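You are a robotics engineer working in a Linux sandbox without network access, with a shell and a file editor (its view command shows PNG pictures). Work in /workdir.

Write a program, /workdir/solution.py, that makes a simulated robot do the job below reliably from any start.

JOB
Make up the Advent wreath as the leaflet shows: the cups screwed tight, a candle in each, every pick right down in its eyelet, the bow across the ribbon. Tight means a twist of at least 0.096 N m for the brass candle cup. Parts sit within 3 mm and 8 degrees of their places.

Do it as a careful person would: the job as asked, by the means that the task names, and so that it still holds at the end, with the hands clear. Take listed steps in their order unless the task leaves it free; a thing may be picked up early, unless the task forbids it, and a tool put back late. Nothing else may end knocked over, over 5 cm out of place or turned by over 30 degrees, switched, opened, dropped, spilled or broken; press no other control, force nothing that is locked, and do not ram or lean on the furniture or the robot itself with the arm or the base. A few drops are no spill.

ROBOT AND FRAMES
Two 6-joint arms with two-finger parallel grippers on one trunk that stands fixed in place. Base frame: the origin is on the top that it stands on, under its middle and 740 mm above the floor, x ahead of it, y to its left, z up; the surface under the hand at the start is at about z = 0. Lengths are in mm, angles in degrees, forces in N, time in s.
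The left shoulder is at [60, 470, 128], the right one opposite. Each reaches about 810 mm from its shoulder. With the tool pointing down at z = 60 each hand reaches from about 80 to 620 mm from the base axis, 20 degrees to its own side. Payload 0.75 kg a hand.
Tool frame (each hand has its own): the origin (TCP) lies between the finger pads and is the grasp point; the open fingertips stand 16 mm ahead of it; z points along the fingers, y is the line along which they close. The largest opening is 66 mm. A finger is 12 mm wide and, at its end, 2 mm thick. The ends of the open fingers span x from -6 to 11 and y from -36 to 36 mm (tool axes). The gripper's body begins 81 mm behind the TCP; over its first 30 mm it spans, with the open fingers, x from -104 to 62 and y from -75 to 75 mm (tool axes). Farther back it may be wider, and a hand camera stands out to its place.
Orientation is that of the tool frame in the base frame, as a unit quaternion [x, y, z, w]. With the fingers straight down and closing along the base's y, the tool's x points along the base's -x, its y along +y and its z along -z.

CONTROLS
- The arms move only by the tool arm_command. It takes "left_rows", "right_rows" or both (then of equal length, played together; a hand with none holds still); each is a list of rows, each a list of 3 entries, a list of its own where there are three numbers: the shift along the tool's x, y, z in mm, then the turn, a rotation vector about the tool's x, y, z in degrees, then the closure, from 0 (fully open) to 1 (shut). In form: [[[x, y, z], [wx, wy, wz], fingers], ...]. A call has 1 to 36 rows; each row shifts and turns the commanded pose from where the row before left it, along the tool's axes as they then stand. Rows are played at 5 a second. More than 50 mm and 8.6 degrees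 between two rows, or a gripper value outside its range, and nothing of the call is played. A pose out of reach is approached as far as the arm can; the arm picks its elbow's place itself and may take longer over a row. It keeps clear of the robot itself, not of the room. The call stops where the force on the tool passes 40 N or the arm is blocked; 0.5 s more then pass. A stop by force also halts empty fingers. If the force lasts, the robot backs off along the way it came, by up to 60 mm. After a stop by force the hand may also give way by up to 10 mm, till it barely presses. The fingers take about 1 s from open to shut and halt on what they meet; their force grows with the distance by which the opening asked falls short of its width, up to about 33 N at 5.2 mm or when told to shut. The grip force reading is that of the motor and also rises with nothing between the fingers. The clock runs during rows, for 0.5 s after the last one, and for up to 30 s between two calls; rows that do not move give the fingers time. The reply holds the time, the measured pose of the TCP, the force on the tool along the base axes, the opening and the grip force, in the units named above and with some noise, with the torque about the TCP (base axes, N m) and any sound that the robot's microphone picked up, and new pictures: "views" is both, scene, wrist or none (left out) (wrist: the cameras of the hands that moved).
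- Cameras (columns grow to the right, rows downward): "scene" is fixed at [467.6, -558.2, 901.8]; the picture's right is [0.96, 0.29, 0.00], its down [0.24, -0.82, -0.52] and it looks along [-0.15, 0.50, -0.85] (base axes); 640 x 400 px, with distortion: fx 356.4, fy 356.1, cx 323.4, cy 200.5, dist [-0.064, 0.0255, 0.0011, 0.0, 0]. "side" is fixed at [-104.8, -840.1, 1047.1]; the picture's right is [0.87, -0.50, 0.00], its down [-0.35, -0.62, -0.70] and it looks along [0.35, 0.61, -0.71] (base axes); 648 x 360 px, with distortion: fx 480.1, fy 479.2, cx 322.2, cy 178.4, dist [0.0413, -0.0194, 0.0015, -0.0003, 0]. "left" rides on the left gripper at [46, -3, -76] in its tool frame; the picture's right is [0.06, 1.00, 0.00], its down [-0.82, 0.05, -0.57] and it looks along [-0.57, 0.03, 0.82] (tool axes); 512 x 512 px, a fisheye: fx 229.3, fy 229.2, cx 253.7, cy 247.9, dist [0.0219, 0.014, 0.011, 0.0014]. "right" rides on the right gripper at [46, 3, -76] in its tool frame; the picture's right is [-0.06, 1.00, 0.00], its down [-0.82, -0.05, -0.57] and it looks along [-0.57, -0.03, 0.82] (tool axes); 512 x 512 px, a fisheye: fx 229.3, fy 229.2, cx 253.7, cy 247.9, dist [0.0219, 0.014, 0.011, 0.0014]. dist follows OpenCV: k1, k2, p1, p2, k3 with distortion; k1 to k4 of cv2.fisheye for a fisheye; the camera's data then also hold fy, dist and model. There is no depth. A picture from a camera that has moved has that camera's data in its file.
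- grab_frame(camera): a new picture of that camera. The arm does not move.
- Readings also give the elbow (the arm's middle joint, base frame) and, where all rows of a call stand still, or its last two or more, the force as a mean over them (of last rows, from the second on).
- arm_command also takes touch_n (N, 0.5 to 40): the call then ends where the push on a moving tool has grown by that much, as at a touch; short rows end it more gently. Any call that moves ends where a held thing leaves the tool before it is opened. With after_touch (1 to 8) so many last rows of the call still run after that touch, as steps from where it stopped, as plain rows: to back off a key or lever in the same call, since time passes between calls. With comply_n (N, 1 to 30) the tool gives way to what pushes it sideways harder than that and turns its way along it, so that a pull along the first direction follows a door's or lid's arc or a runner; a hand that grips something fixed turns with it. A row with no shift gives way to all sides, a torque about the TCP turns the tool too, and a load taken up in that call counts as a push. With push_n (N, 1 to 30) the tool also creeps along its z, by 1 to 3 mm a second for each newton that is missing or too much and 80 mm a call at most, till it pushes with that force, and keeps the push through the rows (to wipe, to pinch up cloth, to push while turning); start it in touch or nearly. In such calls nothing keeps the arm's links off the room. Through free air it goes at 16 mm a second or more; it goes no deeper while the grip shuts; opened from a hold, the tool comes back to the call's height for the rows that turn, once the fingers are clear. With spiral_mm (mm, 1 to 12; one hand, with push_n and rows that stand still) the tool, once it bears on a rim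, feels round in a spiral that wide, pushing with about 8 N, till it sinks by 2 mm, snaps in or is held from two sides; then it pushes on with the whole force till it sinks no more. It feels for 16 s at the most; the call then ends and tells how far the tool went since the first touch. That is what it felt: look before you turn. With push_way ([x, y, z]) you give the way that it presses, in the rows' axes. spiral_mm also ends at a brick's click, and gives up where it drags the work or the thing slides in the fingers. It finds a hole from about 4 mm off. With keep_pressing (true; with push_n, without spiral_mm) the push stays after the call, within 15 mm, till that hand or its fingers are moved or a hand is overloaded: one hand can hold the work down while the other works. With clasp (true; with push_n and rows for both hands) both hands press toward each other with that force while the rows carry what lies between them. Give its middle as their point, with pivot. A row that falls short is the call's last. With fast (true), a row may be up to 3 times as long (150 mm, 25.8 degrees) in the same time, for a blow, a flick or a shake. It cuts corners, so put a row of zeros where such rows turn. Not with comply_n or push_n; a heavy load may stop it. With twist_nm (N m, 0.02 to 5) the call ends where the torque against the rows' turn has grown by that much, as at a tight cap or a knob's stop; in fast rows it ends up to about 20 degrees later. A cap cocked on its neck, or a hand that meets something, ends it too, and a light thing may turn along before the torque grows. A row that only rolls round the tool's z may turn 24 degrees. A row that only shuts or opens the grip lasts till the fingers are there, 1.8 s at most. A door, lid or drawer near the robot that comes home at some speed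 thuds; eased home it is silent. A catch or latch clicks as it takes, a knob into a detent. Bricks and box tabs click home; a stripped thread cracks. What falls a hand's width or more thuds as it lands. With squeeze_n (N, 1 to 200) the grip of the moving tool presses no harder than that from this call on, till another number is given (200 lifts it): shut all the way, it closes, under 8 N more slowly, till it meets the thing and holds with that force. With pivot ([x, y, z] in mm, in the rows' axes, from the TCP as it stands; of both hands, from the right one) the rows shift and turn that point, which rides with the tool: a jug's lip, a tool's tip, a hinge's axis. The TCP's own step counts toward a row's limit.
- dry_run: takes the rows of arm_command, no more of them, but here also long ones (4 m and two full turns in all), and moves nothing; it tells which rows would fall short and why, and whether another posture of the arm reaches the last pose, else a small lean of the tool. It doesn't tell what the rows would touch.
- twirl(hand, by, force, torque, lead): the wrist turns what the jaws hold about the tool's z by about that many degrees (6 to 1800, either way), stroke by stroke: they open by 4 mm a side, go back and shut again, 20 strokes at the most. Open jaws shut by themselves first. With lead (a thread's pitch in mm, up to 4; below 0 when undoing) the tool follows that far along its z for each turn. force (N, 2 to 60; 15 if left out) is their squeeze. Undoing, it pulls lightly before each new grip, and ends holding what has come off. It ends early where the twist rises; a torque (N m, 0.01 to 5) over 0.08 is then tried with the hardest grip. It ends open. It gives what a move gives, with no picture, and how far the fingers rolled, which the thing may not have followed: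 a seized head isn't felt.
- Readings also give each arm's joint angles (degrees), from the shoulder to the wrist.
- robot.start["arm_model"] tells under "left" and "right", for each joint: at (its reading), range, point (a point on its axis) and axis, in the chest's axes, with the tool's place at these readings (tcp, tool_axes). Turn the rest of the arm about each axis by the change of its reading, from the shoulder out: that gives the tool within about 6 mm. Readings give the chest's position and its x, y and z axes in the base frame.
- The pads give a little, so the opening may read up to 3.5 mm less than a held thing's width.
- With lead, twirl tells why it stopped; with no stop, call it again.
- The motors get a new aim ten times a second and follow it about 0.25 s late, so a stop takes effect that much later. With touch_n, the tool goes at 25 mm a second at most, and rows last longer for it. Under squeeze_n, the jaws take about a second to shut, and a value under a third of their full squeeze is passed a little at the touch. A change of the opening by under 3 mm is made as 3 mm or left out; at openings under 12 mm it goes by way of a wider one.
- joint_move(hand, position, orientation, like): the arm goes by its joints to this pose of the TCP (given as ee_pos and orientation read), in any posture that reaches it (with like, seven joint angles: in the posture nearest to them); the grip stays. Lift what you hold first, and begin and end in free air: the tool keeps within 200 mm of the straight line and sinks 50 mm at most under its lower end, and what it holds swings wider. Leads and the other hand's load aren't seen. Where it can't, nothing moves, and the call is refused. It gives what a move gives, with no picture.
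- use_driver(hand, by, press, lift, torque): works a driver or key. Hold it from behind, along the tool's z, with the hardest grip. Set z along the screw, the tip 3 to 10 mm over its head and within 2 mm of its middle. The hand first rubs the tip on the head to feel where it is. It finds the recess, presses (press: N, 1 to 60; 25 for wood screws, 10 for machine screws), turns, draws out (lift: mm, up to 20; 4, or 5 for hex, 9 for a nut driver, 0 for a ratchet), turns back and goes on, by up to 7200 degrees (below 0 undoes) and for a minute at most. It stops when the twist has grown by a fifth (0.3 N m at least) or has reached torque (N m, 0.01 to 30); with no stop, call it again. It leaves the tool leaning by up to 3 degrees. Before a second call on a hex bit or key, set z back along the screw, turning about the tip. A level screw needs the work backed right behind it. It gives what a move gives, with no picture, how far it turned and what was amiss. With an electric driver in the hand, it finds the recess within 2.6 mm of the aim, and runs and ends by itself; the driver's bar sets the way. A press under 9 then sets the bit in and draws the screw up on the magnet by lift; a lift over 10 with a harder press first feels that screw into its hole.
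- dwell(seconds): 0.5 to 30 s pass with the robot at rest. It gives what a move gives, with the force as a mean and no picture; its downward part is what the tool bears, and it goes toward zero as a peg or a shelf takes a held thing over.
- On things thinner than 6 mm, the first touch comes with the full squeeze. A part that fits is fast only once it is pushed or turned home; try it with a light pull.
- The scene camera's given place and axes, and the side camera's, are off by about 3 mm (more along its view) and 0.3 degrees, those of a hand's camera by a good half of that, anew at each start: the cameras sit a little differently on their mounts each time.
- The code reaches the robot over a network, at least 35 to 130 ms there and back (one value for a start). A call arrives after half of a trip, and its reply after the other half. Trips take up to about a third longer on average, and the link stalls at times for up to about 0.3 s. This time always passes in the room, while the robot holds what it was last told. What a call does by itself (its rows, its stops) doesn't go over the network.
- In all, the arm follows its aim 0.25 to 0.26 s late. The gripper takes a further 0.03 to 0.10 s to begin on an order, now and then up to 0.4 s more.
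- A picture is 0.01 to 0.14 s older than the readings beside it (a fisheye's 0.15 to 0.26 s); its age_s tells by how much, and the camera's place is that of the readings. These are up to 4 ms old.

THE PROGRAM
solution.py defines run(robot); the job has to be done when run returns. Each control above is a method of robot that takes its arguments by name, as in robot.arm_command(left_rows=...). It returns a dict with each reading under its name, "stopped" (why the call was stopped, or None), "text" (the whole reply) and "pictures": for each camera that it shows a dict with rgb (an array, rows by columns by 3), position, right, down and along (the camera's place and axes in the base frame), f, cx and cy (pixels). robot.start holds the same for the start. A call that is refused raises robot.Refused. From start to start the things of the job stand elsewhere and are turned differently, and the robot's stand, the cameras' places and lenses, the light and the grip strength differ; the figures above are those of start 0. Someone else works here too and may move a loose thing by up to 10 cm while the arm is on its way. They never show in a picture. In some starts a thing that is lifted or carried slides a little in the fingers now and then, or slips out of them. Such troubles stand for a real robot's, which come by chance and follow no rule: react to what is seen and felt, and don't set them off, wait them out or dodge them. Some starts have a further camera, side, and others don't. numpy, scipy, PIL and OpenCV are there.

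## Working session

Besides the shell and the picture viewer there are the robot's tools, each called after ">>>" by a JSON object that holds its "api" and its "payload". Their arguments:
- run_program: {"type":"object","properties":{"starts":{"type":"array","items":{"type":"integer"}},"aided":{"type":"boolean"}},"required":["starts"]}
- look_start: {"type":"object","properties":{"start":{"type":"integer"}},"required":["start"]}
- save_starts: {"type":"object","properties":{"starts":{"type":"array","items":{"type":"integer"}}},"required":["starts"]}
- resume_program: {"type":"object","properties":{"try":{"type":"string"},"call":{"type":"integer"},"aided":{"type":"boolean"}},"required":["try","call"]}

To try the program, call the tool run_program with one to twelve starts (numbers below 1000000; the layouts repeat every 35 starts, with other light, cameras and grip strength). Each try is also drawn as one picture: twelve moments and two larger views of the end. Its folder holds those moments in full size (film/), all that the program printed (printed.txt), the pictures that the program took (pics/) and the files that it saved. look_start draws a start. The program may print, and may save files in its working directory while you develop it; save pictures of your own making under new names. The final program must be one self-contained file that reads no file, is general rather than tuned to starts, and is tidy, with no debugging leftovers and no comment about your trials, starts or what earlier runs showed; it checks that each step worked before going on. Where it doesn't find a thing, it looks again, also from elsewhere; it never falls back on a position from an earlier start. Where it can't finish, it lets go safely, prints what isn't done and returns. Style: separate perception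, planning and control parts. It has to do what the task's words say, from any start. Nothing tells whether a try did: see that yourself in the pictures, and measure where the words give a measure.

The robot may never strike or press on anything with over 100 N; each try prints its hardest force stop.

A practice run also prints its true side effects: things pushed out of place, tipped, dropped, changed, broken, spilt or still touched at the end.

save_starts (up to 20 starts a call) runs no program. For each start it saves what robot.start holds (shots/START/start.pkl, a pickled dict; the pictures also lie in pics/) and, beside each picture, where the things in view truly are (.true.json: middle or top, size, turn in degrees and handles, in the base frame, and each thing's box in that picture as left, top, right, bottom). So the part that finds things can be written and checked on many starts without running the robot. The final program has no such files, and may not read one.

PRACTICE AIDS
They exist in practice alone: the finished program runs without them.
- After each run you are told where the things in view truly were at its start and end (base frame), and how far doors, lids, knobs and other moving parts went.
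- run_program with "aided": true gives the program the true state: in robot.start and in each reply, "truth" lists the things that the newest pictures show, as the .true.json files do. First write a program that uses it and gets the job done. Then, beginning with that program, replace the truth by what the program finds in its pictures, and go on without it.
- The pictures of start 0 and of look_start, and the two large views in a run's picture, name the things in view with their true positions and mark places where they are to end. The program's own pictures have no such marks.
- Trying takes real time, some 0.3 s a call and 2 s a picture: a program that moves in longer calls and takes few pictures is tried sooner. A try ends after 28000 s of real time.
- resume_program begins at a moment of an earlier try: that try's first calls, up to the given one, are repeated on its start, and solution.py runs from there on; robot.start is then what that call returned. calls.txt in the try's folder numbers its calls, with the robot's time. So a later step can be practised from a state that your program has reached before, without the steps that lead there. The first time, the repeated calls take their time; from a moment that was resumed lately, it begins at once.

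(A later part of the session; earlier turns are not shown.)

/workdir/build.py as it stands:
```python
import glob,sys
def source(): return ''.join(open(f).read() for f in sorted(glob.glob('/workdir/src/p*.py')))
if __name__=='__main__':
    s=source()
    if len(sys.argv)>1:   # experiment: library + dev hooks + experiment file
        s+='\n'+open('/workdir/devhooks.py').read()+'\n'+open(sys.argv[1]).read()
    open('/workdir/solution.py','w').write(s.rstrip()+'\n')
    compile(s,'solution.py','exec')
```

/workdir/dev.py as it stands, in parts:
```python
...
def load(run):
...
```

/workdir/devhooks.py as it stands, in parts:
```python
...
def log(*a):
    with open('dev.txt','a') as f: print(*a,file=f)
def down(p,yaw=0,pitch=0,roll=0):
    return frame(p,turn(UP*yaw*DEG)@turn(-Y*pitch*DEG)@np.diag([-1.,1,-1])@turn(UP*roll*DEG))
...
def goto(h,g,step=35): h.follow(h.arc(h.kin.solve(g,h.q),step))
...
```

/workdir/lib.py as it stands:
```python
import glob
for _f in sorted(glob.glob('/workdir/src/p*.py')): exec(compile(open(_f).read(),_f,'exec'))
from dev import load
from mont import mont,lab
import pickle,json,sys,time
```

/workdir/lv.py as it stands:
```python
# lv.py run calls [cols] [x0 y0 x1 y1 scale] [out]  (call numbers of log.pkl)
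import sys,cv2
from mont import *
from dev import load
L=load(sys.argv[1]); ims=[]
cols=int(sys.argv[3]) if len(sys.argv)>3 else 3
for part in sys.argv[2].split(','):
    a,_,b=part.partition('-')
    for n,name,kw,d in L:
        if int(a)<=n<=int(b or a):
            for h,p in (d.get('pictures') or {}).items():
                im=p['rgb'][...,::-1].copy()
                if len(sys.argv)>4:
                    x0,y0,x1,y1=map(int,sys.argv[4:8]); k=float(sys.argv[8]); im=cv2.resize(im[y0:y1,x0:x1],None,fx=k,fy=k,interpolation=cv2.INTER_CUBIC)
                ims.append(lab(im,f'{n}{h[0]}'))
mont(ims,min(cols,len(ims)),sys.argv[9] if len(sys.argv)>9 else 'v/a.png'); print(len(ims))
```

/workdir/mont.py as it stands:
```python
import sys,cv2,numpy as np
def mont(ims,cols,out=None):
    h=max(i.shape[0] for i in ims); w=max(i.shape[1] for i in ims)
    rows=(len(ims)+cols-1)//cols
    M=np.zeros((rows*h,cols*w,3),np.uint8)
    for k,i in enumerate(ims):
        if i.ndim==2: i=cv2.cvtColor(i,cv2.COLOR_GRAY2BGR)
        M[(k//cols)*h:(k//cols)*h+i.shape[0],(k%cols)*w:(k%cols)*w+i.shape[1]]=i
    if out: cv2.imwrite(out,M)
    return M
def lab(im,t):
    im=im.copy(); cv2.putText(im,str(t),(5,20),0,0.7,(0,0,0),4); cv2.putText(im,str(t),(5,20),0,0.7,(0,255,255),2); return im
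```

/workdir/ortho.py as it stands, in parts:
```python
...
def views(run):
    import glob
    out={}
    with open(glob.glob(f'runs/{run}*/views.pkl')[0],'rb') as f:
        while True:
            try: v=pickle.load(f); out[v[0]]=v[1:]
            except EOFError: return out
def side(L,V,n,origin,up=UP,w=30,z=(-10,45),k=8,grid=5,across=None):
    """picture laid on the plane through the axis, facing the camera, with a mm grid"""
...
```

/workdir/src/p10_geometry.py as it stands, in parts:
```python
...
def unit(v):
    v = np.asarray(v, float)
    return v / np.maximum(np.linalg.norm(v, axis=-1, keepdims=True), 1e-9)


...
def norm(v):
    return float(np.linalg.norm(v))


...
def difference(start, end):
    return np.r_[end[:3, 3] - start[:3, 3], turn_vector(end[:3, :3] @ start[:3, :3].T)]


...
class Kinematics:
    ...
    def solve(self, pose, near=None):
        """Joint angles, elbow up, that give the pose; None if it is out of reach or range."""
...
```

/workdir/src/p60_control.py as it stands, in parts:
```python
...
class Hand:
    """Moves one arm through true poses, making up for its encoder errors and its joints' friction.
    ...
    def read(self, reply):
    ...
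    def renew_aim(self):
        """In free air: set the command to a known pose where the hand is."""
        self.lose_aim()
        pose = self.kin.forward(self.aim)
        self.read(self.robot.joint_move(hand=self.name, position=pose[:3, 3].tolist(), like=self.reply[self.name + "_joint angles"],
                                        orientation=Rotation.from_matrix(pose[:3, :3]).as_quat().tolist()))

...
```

>>> {"api": "resume_program", "payload": {"try": "011_start1", "call": 251, "aided": true}}

```text
start 1: the program ran to its end; ended at 502 s after 90 calls; force stops 0; side effects: none; picture: runs/012_start1/film.png
truly, at the start (base frame, mm): fir ring middle [359.0, -42.0, 32.0], turned 1.0 degrees; advent candle middle [455.0, 168.0, 63.0], turned -90.0 degrees; advent candle middle [454.0, 228.0, 63.0], turned -90.0 degrees; advent candle middle [454.0, 288.0, 63.0], turned -90.0 degrees; advent candle middle [453.0, 348.0, 63.0], turned -90.0 degrees; red bauble pick middle [437.0, -202.0, 40.0], turned -90.0 degrees; pine cone pick middle [438.0, -282.0, 45.0], turned -90.0 degrees; gold bauble pick middle [473.0, -365.0, 38.0], turned -100.0 degrees; gold bauble pick middle [347.0, -203.0, 40.0], turned -90.0 degrees; red bauble pick middle [348.0, -283.0, 40.0], turned -90.0 degrees; pine cone pick middle [349.0, -363.0, 45.0], turned -90.0 degrees; stiff bow pick middle [206.0, -284.0, 30.0], turned 68.0 degrees; brass candle cup middle [344.0, 205.0, 28.0], turned 148.0 degrees; brass candle cup middle [379.0, 327.0, 28.0], turned 170.0 degrees; brass candle cup middle [194.0, 210.0, 28.0], turned 54.0 degrees; brass candle cup middle [217.0, 317.0, 28.0], turned 124.0 degrees
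truly, at the end (base frame, mm): fir ring middle [386.0, -49.0, 32.0], turned -14.0 degrees; advent candle middle [455.0, 166.0, 63.0], turned -90.0 degrees; advent candle middle [454.0, 226.0, 63.0], turned -90.0 degrees; advent candle middle [454.0, 286.0, 63.0], turned -90.0 degrees; advent candle middle [454.0, 346.0, 63.0], turned -90.0 degrees; red bauble pick middle [438.0, -204.0, 40.0], turned -90.0 degrees; pine cone pick middle [438.0, -284.0, 45.0], turned -90.0 degrees; gold bauble pick middle [473.0, -367.0, 38.0], turned -100.0 degrees; gold bauble pick middle [348.0, -205.0, 40.0], turned -90.0 degrees; red bauble pick middle [376.0, -28.0, 23.0], turned -84.0 degrees; pine cone pick middle [83.0, 91.0, 18.0], turned -170.0 degrees; stiff bow pick middle [367.0, -69.0, 30.0], turned 6.0 degrees; brass candle cup middle [336.0, 30.0, 60.0], turned 118.0 degrees; brass candle cup middle [380.0, 326.0, 28.0], turned 170.0 degrees; brass candle cup middle [195.0, 208.0, 28.0], turned 54.0 degrees; brass candle cup middle [217.0, 315.0, 28.0], turned 124.0 degrees
```

```bash
cd /workdir; cat runs/012*/dev.txt | sed 's/array//g; s/ None$//; s/  */ /g; s/\[\]//g' | cut -c1-200
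```

```text
5 wait l [303.24 23.46 109.81] F [ 2.18 -4.52 0.55] T [0.0, 0.03, -0.02] op 61.7 0.0
6 wait l [303.24 23.46 109.81] F [ 2.44 -4.65 0.3 ] T [0.04, 0.01, -0.02] op 61.7 0.0
7 wait l [303.24 23.46 109.81] F [ 2.8 -4.68 -0.08] T [0.03, 0.05, 0.03] op 61.7 0.0
9 l [301.9 21.91 108.23] F [-2.6 4. -0.9] T [-0.04, -0.07, 0.0] op 61.7 0.1
10 down l [302.51 22.23 82.62] F [ 0.9 -0.9 1.2] T [0.02, 0.0, -0.02] op 61.7 0.1
11 wait l [302.51 22.23 82.62] F [ 0.35 -0.58 1.29] T [0.04, 0.01, 0.03] op 61.7 0.0
12 wait l [302.51 22.23 82.62] F [ 0.36 -0.17 1. ] T [0.03, 0.03, -0.05] op 61.7 0.0
13 wait l [302.51 22.23 82.62] F [ 0.33 -0.56 1.43] T [-0.01, 0.03, 0.01] op 61.7 0.1
14 45 l [302.27 22.39 79.82] F [ 1. -1.22 0.88] T [0.05, 0.05, -0.02] op 44.9 0.1
15 35 l [301.84 22.97 79.65] F [0.01 0.36 0.46] T [-0.04, -0.01, -0.02] op 34.6 0.1
16 shut l [301.47 23.65 79.8 ] F [-0.62 1.72 1.11] T [-0.05, -0.02, -0.05] op 27.1 33.8
18 roll 129.5 [301.81 23.77 79.78] 0.05 27.1 [('fir', [358.0, -40.0, 32.0], -1.0), ('bra', [292.0, 27.0, 61.0], 75.0)] 
19 roll 108.9 [301.55 23.6 79.68] 0.07 27.1  
21 roll 89.1 [301.88 23.72 79.65] 0.04 27.1 [('fir', [357.0, -39.0, 32.0], -1.0), ('bra', [291.0, 27.0, 61.0], 35.0)] 
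22 roll 69.5 [301.67 23.57 79.55] 0.04 27.1  
24 roll 49.3 [301.62 23.48 79.64] 0.07 27.1 [('fir', [357.0, -39.0, 32.0], -1.0), ('bra', [291.0, 27.0, 61.0], -5.0)] 
25 roll 29.1 [301.49 23.52 79.46] 0.07 27.1  
27 roll 9.0 [301.43 23.53 79.36] 0.05 27.1 [('fir', [357.0, -39.0, 32.0], -1.0), ('bra', [291.0, 28.0, 61.0], -45.0)] 
28 roll -10.9 [301.35 23.68 79.46] 0.03 27.1  
30 roll -31.0 [300.98 23.51 79.43] 0.05 27.1 [('fir', [357.0, -39.0, 32.0], -1.0), ('bra', [291.0, 28.0, 61.0], -86.0)] 
31 roll -51.1 [300.99 23.35 79.21] 0.05 27.1  
33 roll -70.9 [300.75 23.39 79.1 ] 0.05 27.1 [('fir', [357.0, -39.0, 32.0], -1.0), ('bra', [291.0, 28.0, 61.0], -125.0)] 
34 roll -90.8 [300.54 23.32 79.11] 0.06 27.1  
36 roll -110.8 [300.43 23.42 79.02] 0.05 27.1 [('fir', [357.0, -39.0, 32.0], -1.0), ('bra', [291.0, 27.0, 60.0], -165.0)] 
37 roll -130.9 [300.21 23.16 79.11] 0.05 27.1  
39 roll -150.8 [300.21 23.34 79.04] 0.07 27.1 [('fir', [357.0, -40.0, 32.0], -1.0), ('bra', [291.0, 27.0, 60.0], 155.0)] 
40 back l [300.61 23.22 78.56] F [-0.71 1.84 1.15] T [0.06, 0.03, 0.03] op 27.1 33.4
42 roll 129.5 [300.71 23.31 78.53] 0.17 27.1 [('fir', [357.0, -39.0, 32.0], -1.0), ('bra', [291.0, 27.0, 60.0], 136.0)] 
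43 roll 109.6 [302.32 24.08 78.21] 0.33 27.1  
45 roll 89.2 [302.26 24.01 78.21] 0.18 26.7 [('fir', [353.0, -44.0, 32.0], -8.0), ('bra', [296.0, 30.0, 60.0], 119.0)] 
46 roll 69.5 [300.47 23.79 78.23] 0.12 25.1  
48 roll 49.2 [298.49 22.34 78.2 ] 0.03 0.0 [('fir', [364.0, -54.0, 32.0], -10.0), ('bra', [309.0, 22.0, 60.0], 119.0)] ['stopped in row 4 (left hand): the held thing left the tool; the commanded pose 
49 roll 29.7 [297.63 23.45 78.34] 0.05 0.0  
51 roll 9.8 [297.52 23.94 78.52] 0.05 0.0 [('fir', [365.0, -55.0, 32.0], -10.0), ('bra', [310.0, 20.0, 60.0], 119.0)] 
52 roll -10.5 [298.14 23.28 78.63] 0.06 0.0  
54 roll -30.3 [298.14 23.38 78.74] 0.05 0.0 [('fir', [366.0, -57.0, 32.0], -9.0), ('bra', [310.0, 18.0, 60.0], 119.0)] 
55 roll -50.5 [297.89 22.8 78.24] 0.07 0.0  
57 roll -70.3 [298.38 22.03 77.73] 0.03 0.0 [('fir', [366.0, -57.0, 32.0], -9.0), ('bra', [310.0, 18.0, 60.0], 119.0)] 
58 roll -90.4 [297.89 24.34 78.3 ] 0.11 0.0  
60 roll -110.0 [298.51 27.87 78.42] 0.15 0.0 [('fir', [367.0, -58.0, 32.0], -9.0), ('bra', [311.0, 16.0, 60.0], 120.0)] 
61 roll -130.4 [300.88 31.69 78.72] 0.15 0.0  
63 roll -150.4 [303.88 34.35 78.68] 0.06 0.0 [('fir', [367.0, -58.0, 32.0], -9.0), ('bra', [311.0, 16.0, 60.0], 120.0)] 
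64 back l [296.02 20.46 80.88] F [ 0.31 -0.83 0.22] T [-0.04, 0.02, -0.05] op 0.0 22.5
66 roll 129.7 [295.82 20.85 80.57] 0.05 0.0 [('fir', [381.0, -50.0, 32.0], -11.0), ('bra', [328.0, 27.0, 60.0], 120.0)] 
67 roll 109.5 [296.08 20.17 80.57] 0.01 0.0  
69 roll 89.4 [295.45 20.96 80.8 ] 0.03 0.0 [('fir', [381.0, -50.0, 32.0], -11.0), ('bra', [328.0, 27.0, 60.0], 120.0)] 
70 roll 69.6 [296.31 20.7 80.67] 0.05 0.0  
72 roll 49.4 [296.13 20.87 80.58] 0.0 0.0 [('fir', [381.0, -50.0, 32.0], -11.0), ('bra', [328.0, 27.0, 60.0], 120.0)] 
73 roll 29.4 [296.7 21.91 80.39] 0.0 0.0  
75 roll 9.9 [297.03 21.76 80.52] 0.05 0.0 [('fir', [381.0, -50.0, 32.0], -11.0), ('bra', [328.0, 27.0, 60.0], 120.0)] 
76 roll -10.3 [296.36 22.44 80.68] 0.03 0.0  
78 roll -30.4 [297.12 22.08 80.58] 0.07 0.0 [('fir', [381.0, -50.0, 32.0], -11.0), ('bra', [328.0, 27.0, 60.0], 120.0)] 
79 roll -50.5 [297.2 22.31 80.45] 0.03 0.0  
81 roll -70.5 [296.72 21.62 80.42] 0.01 0.0 [('fir', [381.0, -50.0, 32.0], -11.0), ('bra', [328.0, 27.0, 60.0], 120.0)] 
82 roll -90.7 [297.63 20.87 80.54] 0.05 0.0  
84 roll -110.4 [297.08 21.99 80.49] 0.02 0.0 [('fir', [381.0, -50.0, 32.0], -11.0), ('bra', [328.0, 27.0, 60.0], 120.0)] 
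85 roll -130.7 [296.85 22.21 80.57] 0.01 0.0  
87 roll -150.4 [297.47 20.49 80.35] 0.05 0.0 [('fir', [381.0, -50.0, 32.0], -11.0), ('bra', [328.0, 27.0, 60.0], 120.0)] 
88 back l [296.78 20.61 80.87] F [-0.44 -0.2 0.61] T [0.01, 0.02, 0.0] op 0.0 25.5
```

```bash
cd /workdir; cat > t9.py <<'E'
from lib import *
np.set_printoptions(precision=2,suppress=True,linewidth=200)
for run in ('012','011','010'):
    L=load(run); prev=None
    for n,name,kw,d in L[1:]:
        if 'left_ee_pos' not in d: continue
        for h in('left','right'):
            rows=kw.get(h+'_rows')
            if rows and prev and all(norm(r[0])+norm(r[1])<1e-6 for r in rows):
                print(run,n,h[0],len(rows),'op',prev[h+'_opening'],d[h+'_opening'],'dt %.1f'%(d['time_s']-prev['time_s']),np.array(d[h+'_ee_pos'])-prev[h+'_ee_pos'],(np.array(d[h+'_joint angles'])-prev[h+'_joint angles'])[[0,1,3,4,5,6]],'last',np.array(pk.get(h+'_rows',[[0,0]])[-2:][0][0]).round(1))
        prev=d; pk=kw
print([d['text'][-330:] for n,_,_,d in load('012') if n==47])
E
python t9.py
```

```text
012 5 l 1 op 61.7 61.7 dt 0.8 [0. 0. 0.] [0. 0. 0. 0. 0. 0.] last [-3.5 -3.1 -8.2]
012 6 l 1 op 61.7 61.7 dt 0.9 [0. 0. 0.] [0. 0. 0. 0. 0. 0.] last [0. 0. 0.]
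012 7 l 1 op 61.7 61.7 dt 0.8 [0. 0. 0.] [0. 0. 0. 0. 0. 0.] last [0. 0. 0.]
012 11 l 1 op 61.7 61.7 dt 0.8 [0. 0. 0.] [0. 0. 0. 0. 0. 0.] last [ 0.2 -0.   3.6]
012 12 l 1 op 61.7 61.7 dt 0.9 [0. 0. 0.] [0. 0. 0. 0. 0. 0.] last [0. 0. 0.]
012 13 l 1 op 61.7 61.7 dt 0.8 [0. 0. 0.] [0. 0. 0. 0. 0. 0.] last [0. 0. 0.]
012 14 l 4 op 61.7 44.9 dt 1.7 [-0.2  0.1 -2.7] [ 0.1  0.   0.6 -0.3 -0.7  0.3] last [0. 0. 0.]
012 15 l 4 op 44.9 34.6 dt 1.6 [-0.3  0.4  0.1] [0.1 0.  0.  0.  0.2 0. ] last [0. 0. 0.]
012 16 l 4 op 34.6 27.1 dt 2.1 [-0.5  0.9 -0.1] [-0.1  0.   0.   0.   0.2  0. ] last [0. 0. 0.]
012 89 l 4 op 0.0 59.7 dt 2.3 [-2.2 -0.7  0.3] [0.1 0.  0.  0.3 0.2 0.2] last [0 0 0]
011 39 r 8 op 66.0 28.4 dt 4.4 [-1.6 -0.3 -1.4] [ 0.3  0.   0.2 -0.2  0.  -0.3] last [-0.1  0.3  5. ]
011 77 r 5 op 25.1 50.2 dt 2.1 [-2.3 -0.7 -2.6] [ 0.   0.   0.4  0.5 -0.2  0. ] last [ -7.3 -10.4 -17.4]
011 91 r 8 op 50.2 28.1 dt 3.9 [-2.   1.5 -2.3] [ 0.2  0.   0.5  0.3 -0.4  0.1] last [0.  0.2 4.9]
011 129 r 5 op 21.8 49.2 dt 2.0 [-12.4   5.3   0. ] [ 1.3  0.  -0.1  0.6  0.1  0. ] last [-4.  -3.5 -5.8]
011 143 r 8 op 49.8 14.2 dt 4.3 [-1.2 -0.8 -1.7] [ 0.   0.1  0.3  0.2 -0.3 -0.2] last [0.  0.3 4.3]
011 183 r 5 op 10.9 49.8 dt 2.2 [-1.9  2.2  0.4] [ 0.2  0.  -0.1  0.3  0.1  0. ] last [ -3.9   3.6 -10.4]
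011 196 l 6 op 66.0 27.1 dt 2.5 [-0.5  0.2 -0.9] [ 0.1  0.   0.2 -0.1 -0.2 -0.3] last [-0.3 -0.5  4.6]
011 252 l 4 op 39.9 59.7 dt 1.8 [ 0.1 -0.2  0. ] [ 0.   0.   0.   0.  -0.1  0.1] last [0 0 0]
011 263 l 8 op 59.7 20.8 dt 3.8 [-1.5  0.6 -2.3] [ 0.   0.2  0.2  0.1  0.1 -0.3] last [-0.2 -0.   6. ]
011 289 l 5 op 20.8 49.8 dt 2.1 [-1.  -0.3 -2.6] [ 0.   0.   0.5  0.3 -0.5  0. ] last [ -1.8  -0.1 -15.6]
010 38 l 6 op 66.0 34.3 dt 2.4 [-0.4  0.2 -0.5] [ 0.1  0.   0.1 -0.1 -0.1 -0.2] last [-0.2 -0.6  4.9]
[" 0.0, 107.5, -1.5, 88.0, -1.5]\nright_elbow: [51.0, -475.1, 434.0]\nleft joints allow a turn about the tool's z of: [220.0, -120.0]\nchest position: [0.0, 0.2, 128.1]\nchest axes: [[1.0, 0.0, 0.0], [0.0, 1.0, 0.0], [0.0, 0.0, 1.0]]\nstopped in row 4 (left hand): the held thing left the tool; the commanded pose is now the measured one"]
```

```bash
cd /workdir; cat > e2.py <<'E'
def run(robot):
    r=Rec(robot); R=Hand(r,'right'); K=R.kin; R.renew_aim()
    g=down([330,-130,150],50); goto(R,g); clo=0.3
    def call(rows,**kw):
        p=R.pose; R.read(r.arm_command(right_rows=rows,**kw)); return difference(p,R.pose)[:3]@p[:3,:3]
    Z=[0,0,0]
    call([[Z,Z,clo]]*3)
    for k,d in enumerate([(0,0,1),(0,0,1),(0,0,1),(0,0,-1),(0,0,-1),(0,0,-1),(1,0,0),(1,0,0),(-1,0,0),(-1,0,0),(0,1,0),(0,1,0),(0,-1,0),(0,-1,0),(0,0,1),(0,0,1)]):
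        a=call([[list(np.array(d)*4.),Z,clo]]*5+[[Z,Z,clo]])
        b=call([[Z,Z,clo]]); c=call([[Z,Z,clo]]*5)
        p=R.pose; R.read(r.dwell(seconds=2)); e=difference(p,R.pose)[:3]@p[:3,:3]
        clo+=.01; f=call([[Z,Z,clo]]*2); clo=0.9-clo; h=call([[Z,Z,clo]]*2);  clo=0.9-clo; i=call([[Z,Z,clo]]*2)
        log(d,'move',a.round(1),'w1',b.round(1),'w5',c.round(1),'dwell',e.round(1),'tiny',f.round(1),'grip',h.round(1),i.round(1))
E
python build.py e2.py
```

```text
(no output)
```

>>> {"api": "run_program", "payload": {"starts": [1], "aided": true}}

```text
start 1: the program ran to its end; ended at 172 s after 115 calls; force stops 0; side effects: none; picture: runs/013_start1/film.png
truly, at the start (base frame, mm): fir ring middle [359.0, -42.0, 32.0], turned 1.0 degrees; advent candle middle [455.0, 168.0, 63.0], turned -90.0 degrees; advent candle middle [454.0, 228.0, 63.0], turned -90.0 degrees; advent candle middle [454.0, 288.0, 63.0], turned -90.0 degrees; advent candle middle [453.0, 348.0, 63.0], turned -90.0 degrees; red bauble pick middle [437.0, -202.0, 40.0], turned -90.0 degrees; pine cone pick middle [438.0, -282.0, 45.0], turned -90.0 degrees; gold bauble pick middle [473.0, -365.0, 38.0], turned -100.0 degrees; gold bauble pick middle [347.0, -203.0, 40.0], turned -90.0 degrees; red bauble pick middle [348.0, -283.0, 40.0], turned -90.0 degrees; pine cone pick middle [349.0, -363.0, 45.0], turned -90.0 degrees; stiff bow pick middle [206.0, -284.0, 30.0], turned 68.0 degrees; brass candle cup middle [344.0, 205.0, 28.0], turned 148.0 degrees; brass candle cup middle [379.0, 327.0, 28.0], turned 170.0 degrees; brass candle cup middle [194.0, 210.0, 28.0], turned 54.0 degrees; brass candle cup middle [217.0, 317.0, 28.0], turned 124.0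 degrees
truly, at the end (base frame, mm): fir ring middle [359.0, -42.0, 32.0], turned 1.0 degrees; advent candle middle [455.0, 168.0, 63.0], turned -90.0 degrees; advent candle middle [454.0, 228.0, 63.0], turned -90.0 degrees; advent candle middle [454.0, 288.0, 63.0], turned -90.0 degrees; advent candle middle [453.0, 348.0, 63.0], turned -90.0 degrees; red bauble pick middle [437.0, -202.0, 40.0], turned -90.0 degrees; pine cone pick middle [438.0, -282.0, 45.0], turned -90.0 degrees; gold bauble pick middle [473.0, -365.0, 38.0], turned -100.0 degrees; gold bauble pick middle [347.0, -203.0, 40.0], turned -90.0 degrees; red bauble pick middle [348.0, -283.0, 40.0], turned -90.0 degrees; pine cone pick middle [349.0, -363.0, 45.0], turned -90.0 degrees; stiff bow pick middle [206.0, -284.0, 30.0], turned 68.0 degrees; brass candle cup middle [344.0, 205.0, 28.0], turned 148.0 degrees; brass candle cup middle [379.0, 327.0, 28.0], turned 170.0 degrees; brass candle cup middle [194.0, 210.0, 28.0], turned 54.0 degrees; brass candle cup middle [217.0, 317.0, 28.0], turned 124.0 degrees
```

```bash
cd /workdir; cat runs/013*/dev.txt | sed 's/  */ /g; s/-0\. /0. /g'
```

```text
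(0, 0, 1) move [-1.1 -0.6 13.8] w1 [0.1 0.1 0.1] w5 [0. 0. 0.] dwell [0. 0. 0.] tiny [0. 0. 0.] grip [ 0.7 0.1 -0.4] [-1.1 -0.3 0. ]
(0, 0, 1) move [ 0.8 -0.2 18.3] w1 [0. 0. 0.] w5 [ 0. 0. 0.4] dwell [0. 0. 0.] tiny [0. 0. 0.] grip [0.3 0.1 1.2] [1.1 0.2 0.8]
(0, 0, 1) move [-1.3 -0.1 17.5] w1 [0. 0. 0.] w5 [0. 0. 0.] dwell [0. 0. 0.] tiny [0. 0. 0.] grip [0.2 0.3 0.6] [0. -1.3 0.1]
(0, 0, -1) move [ 4.7 0.9 -5.6] w1 [0. 0. 0.] w5 [0. 0. 0.] dwell [0. 0. 0.] tiny [0. 0. 0.] grip [-0.2 -0.3 -0.5] [ 0. 0.8 -0.1]
(0, 0, -1) move [ 0.6 0.3 -19.4] w1 [0. 0. 0.] w5 [0. 0. 0.] dwell [0. 0. 0.] tiny [0. 0. 0.] grip [-1. -0.1 -0.5] [ 0.1 -0.5 -0.9]
(0, 0, -1) move [ 1.1 0.3 -18.2] w1 [ 0.1 0. 0.1] w5 [0. 0. 0.] dwell [0. 0. 0.] tiny [0. 0. 0.] grip [-0.3 -0.2 -1.1] [-0.3 -0.2 -0.4]
(1, 0, 0) move [16.3 -0.6 -4.9] w1 [0. 0. 0.] w5 [0. 0. 0.] dwell [0. 0. 0.] tiny [0. 0. 0.] grip [ 0.1 0.1 0. ] [0. 0. 0.]
(1, 0, 0) move [19.8 -0.4 -0.6] w1 [0. 0. 0.] w5 [0. 0. 0.] dwell [ 0. 0. 0.] tiny [0. 0. 0.] grip [0. 0. -0.] [0. 0. 0.]
(-1, 0, 0) move [-15.5 0.4 -3. ] w1 [0. 0. 0.] w5 [0. 0. 0.] dwell [0. 0. 0.] tiny [0. 0. 0.] grip [-0.3 -0.1 0. ] [-0.4 0. 0. ]
(-1, 0, 0) move [-18.8 0.3 0.9] w1 [0. 0. 0.] w5 [0. 0. 0.] dwell [0. 0. 0.] tiny [0. 0. 0.] grip [-0.8 0.8 -0.8] [-0.7 0. -0.1]
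(0, 1, 0) move [ 0.6 14.7 0.2] w1 [0. 0. 0.] w5 [0. 0. 0.] dwell [0. 0.1 0.1] tiny [0. 0. 0.] grip [ 0.1 -0.3 0.4] [-0.1 -0.1 0.2]
(0, 1, 0) move [ 0. 20.5 -1.5] w1 [0. 0. 0.] w5 [0. 0. 0.] dwell [0. 0. 0.] tiny [0. 0. 0.] grip [-0.4 0.2 0.2] [1. 0.5 0.4]
(0, -1, 0) move [ -2.4 -15.2 -0.4] w1 [0. 0. 0.] w5 [0. 0. 0.] dwell [0. 0. 0.] tiny [0. 0. 0.] grip [-0.3 0.2 0. ] [ 0.3 -0.7 0. ]
(0, -1, 0) move [ -0.8 -18.9 0.2] w1 [0. 0. 0.] w5 [0. 0. 0.] dwell [0. 0. 0.] tiny [0. 0. 0.] grip [ 0. -0.3 0. ] [-0.5 -0.8 0. ]
(0, 0, 1) move [-1.3 -0.1 15.3] w1 [0. 0. 0.] w5 [0. 0. 0.] dwell [0. 0. 0.] tiny [0. 0. 0.] grip [0. 0. 0.] [0. 0. 0.]
(0, 0, 1) move [ 0.7 -0.3 19. ] w1 [0. 0. 0.] w5 [0. 0. 0.] dwell [0. 0. 0.] tiny [0.1 0.2 0.2] grip [0. 0.1 0.1] [ 0.5 -0.8 1.1]
```

```bash
cd /workdir; df -h . | tail -1
python - <<'E'
from mont import *
import json
ims=[cv2.resize(cv2.imread(f'shots/0/pics/000_{c}.png')[y:y+220,x:x+260],None,fx=3,fy=3,interpolation=cv2.INTER_CUBIC) for c,x,y in(('scene',300,100),('side',300,0))]
mont(ims,2,'v/a.png')
E
python lv.py 006_start0 90-110 4 0 0 512 512 0.9 v/b.png
```

```text
/dev/vda        252G  2.0G   80G   3% /
7
```

View /workdir/v/a.png

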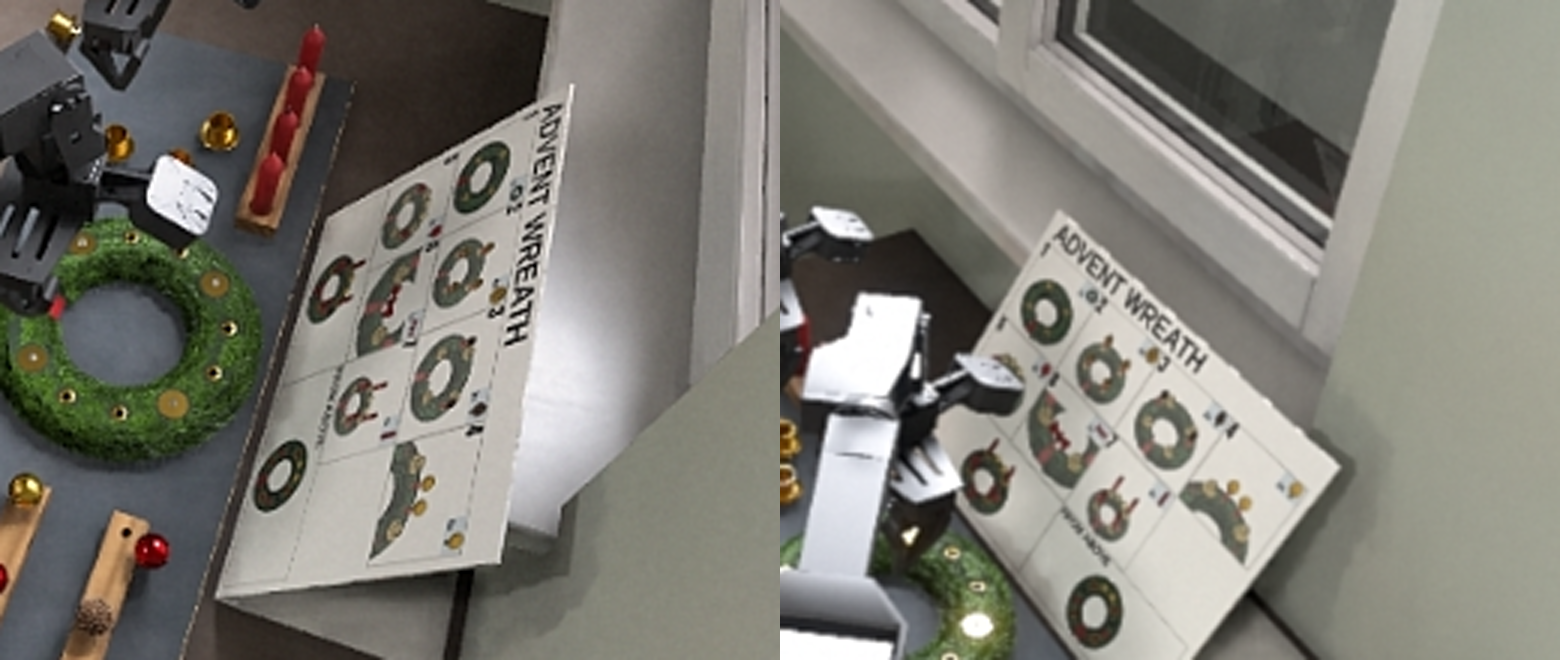

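View /workdir/v/b.png

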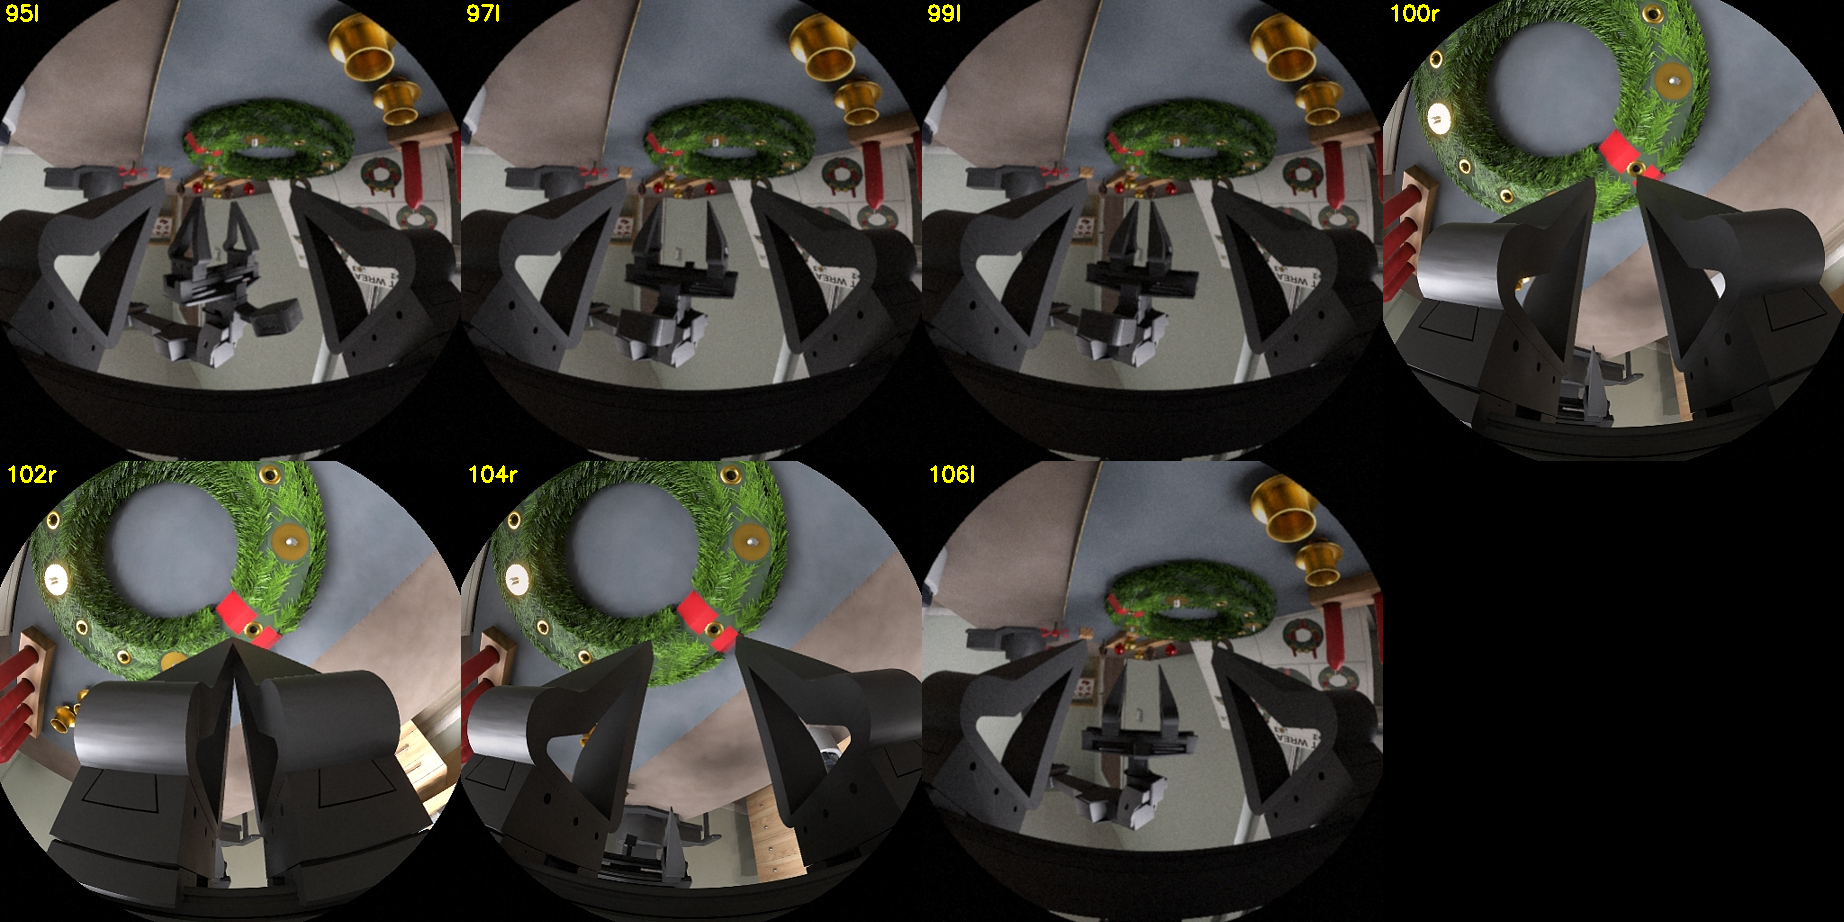

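```bash
cd /workdir; cat > t9.py <<'E'
from lib import *
np.set_printoptions(precision=0,suppress=True)
st=pickle.load(open('shots/0/start.pkl','rb'))
def ray(c,px):
    p=st['pictures'][c]; u=cv2.undistortPoints(np.array([[px]],float),np.array([[p['f'],0,p['cx']],[0,p['fy'],p['cy']],[0,0,1]]),np.array(p['dist']))[0,0]
    return np.array(p['position']),unit(np.column_stack([p['right'],p['down'],p['along']])@[*u,1])
def tri(R):
    A=sum(np.eye(3)-np.outer(d,d) for o,d in R); return np.linalg.solve(A,sum((np.eye(3)-np.outer(d,d))@o for o,d in R))
for a,b in(((573,85),(1060,210)),((500,563),(1341,465))):
    print('top',tri([ray('scene',(300+a[0]/3,100+a[1]/3)),ray('side',(300+(b[0]-780)/3,b[1]/3))]))
for a,z in(((330,218),0),((217,598),0),((353,80),12),((185,655),12)):
    o,d=ray('scene',(300+a[0]/3,100+a[1]/3)); print('bottom',o+d*(z-o[2])/d[2])
E
python t9.py
cat > t8.py <<'E'
from ortho import *
L=load('010'); V=views('010'); ims=[]
for n in (74,77,80,84):
    T=V[n][3]; v=unit(T[:3,3]-V[n][2][:3,3]); print(n,v@T[:3,:3],[d for m,_,_,d in L if m<n and 'left_opening' in d][-1]['left_opening'])
    ims.append(side(L,V,n,T[:3,3],-T[:3,2],w=120,z=(-30,210),k=2,grid=20))
mont(ims,4,'v/b.png')
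E
python t8.py
```

```text
top [687. 123. 266.]
top [ 663. -293.  266.]
bottom [540. 142.   0.]
bottom [ 514. -279.    0.]
bottom [533. 331.  12.]
bottom [ 499. -336.   12.]
74 [ 0.45 -0.83  0.32] 53.1
77 [0.01 0.95 0.32] 27.4
80 [ 0.93 -0.16  0.34] 63.4
84 [ 0.98 -0.18  0.05] 66.0
```

View /workdir/v/b.png

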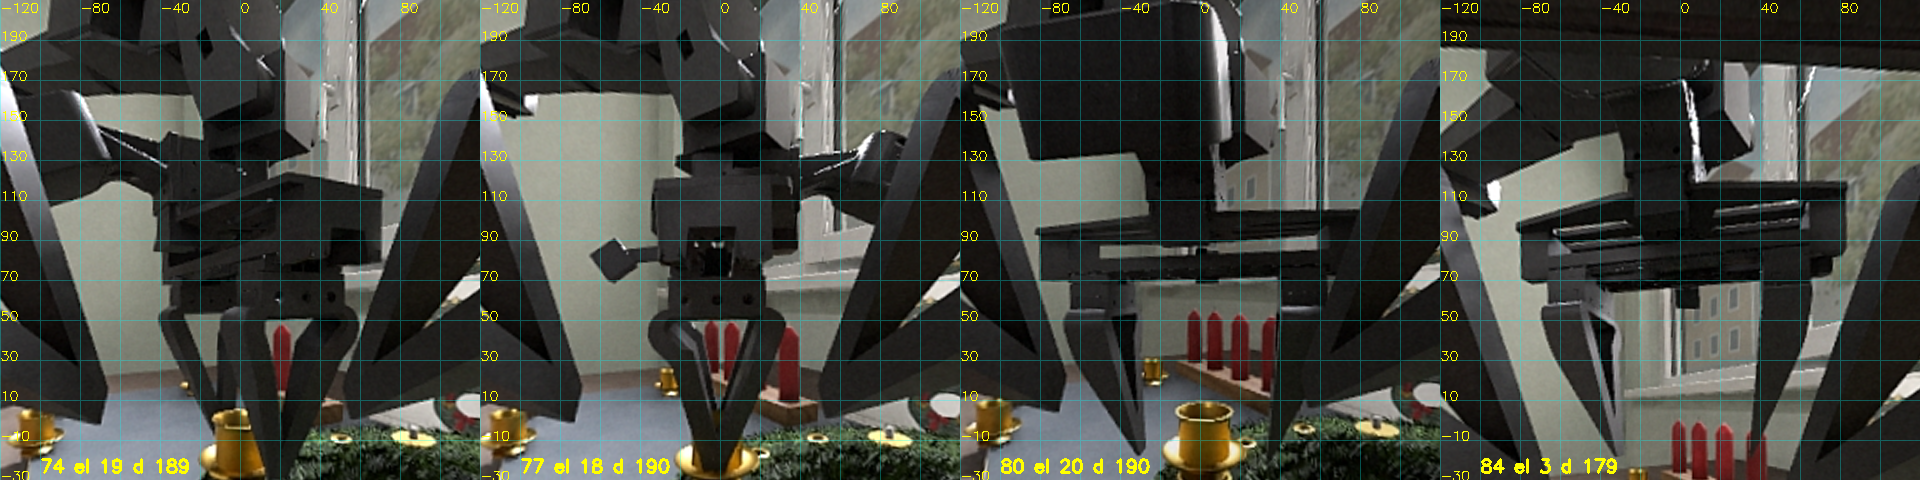

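```bash
cd /workdir && ls && wc -l src/*.py *.py
```

```text
__pycache__
a1.py
a2.py
a3.py
a4.py
a5.py
a6.py
build.py
cache
cal.pkl
dev.py
devhooks.py
e1.py
e2.py
e3.py
e4.py
e5.py
kin.py
lib.py
lv.py
mont.py
ortho.py
pics
plot.py
pv.py
ringfit.py
runs
shots
solution.py
src
start0
t1.py
t2.py
t3.py
t4.py
t5.py
t6.py
t7.py
t8.py
t9.py
tab.py
up.py
v
    11 src/p00_head.py
   208 src/p10_geometry.py
    19 src/p20_model.py
   176 src/p30_view.py
   158 src/p60_control.py
    53 src/p70_cell.py
    22 a1.py
     9 a2.py
    20 a3.py
     9 a4.py
    33 a5.py
    15 a6.py
     8 build.py
    59 dev.py
    57 devhooks.py
    31 e1.py
    13 e2.py
    25 e3.py
    59 e4.py
    17 e5.py
    58 kin.py
     5 lib.py
    16 lv.py
    12 mont.py
    26 ortho.py
    18 plot.py
    17 pv.py
    74 ringfit.py
   697 solution.py
     9 t1.py
    16 t2.py
    25 t3.py
    27 t4.py
    47 t5.py
     9 t6.py
    11 t7.py
     6 t8.py
    12 t9.py
    11 tab.py
     6 up.py
  2104 total
```

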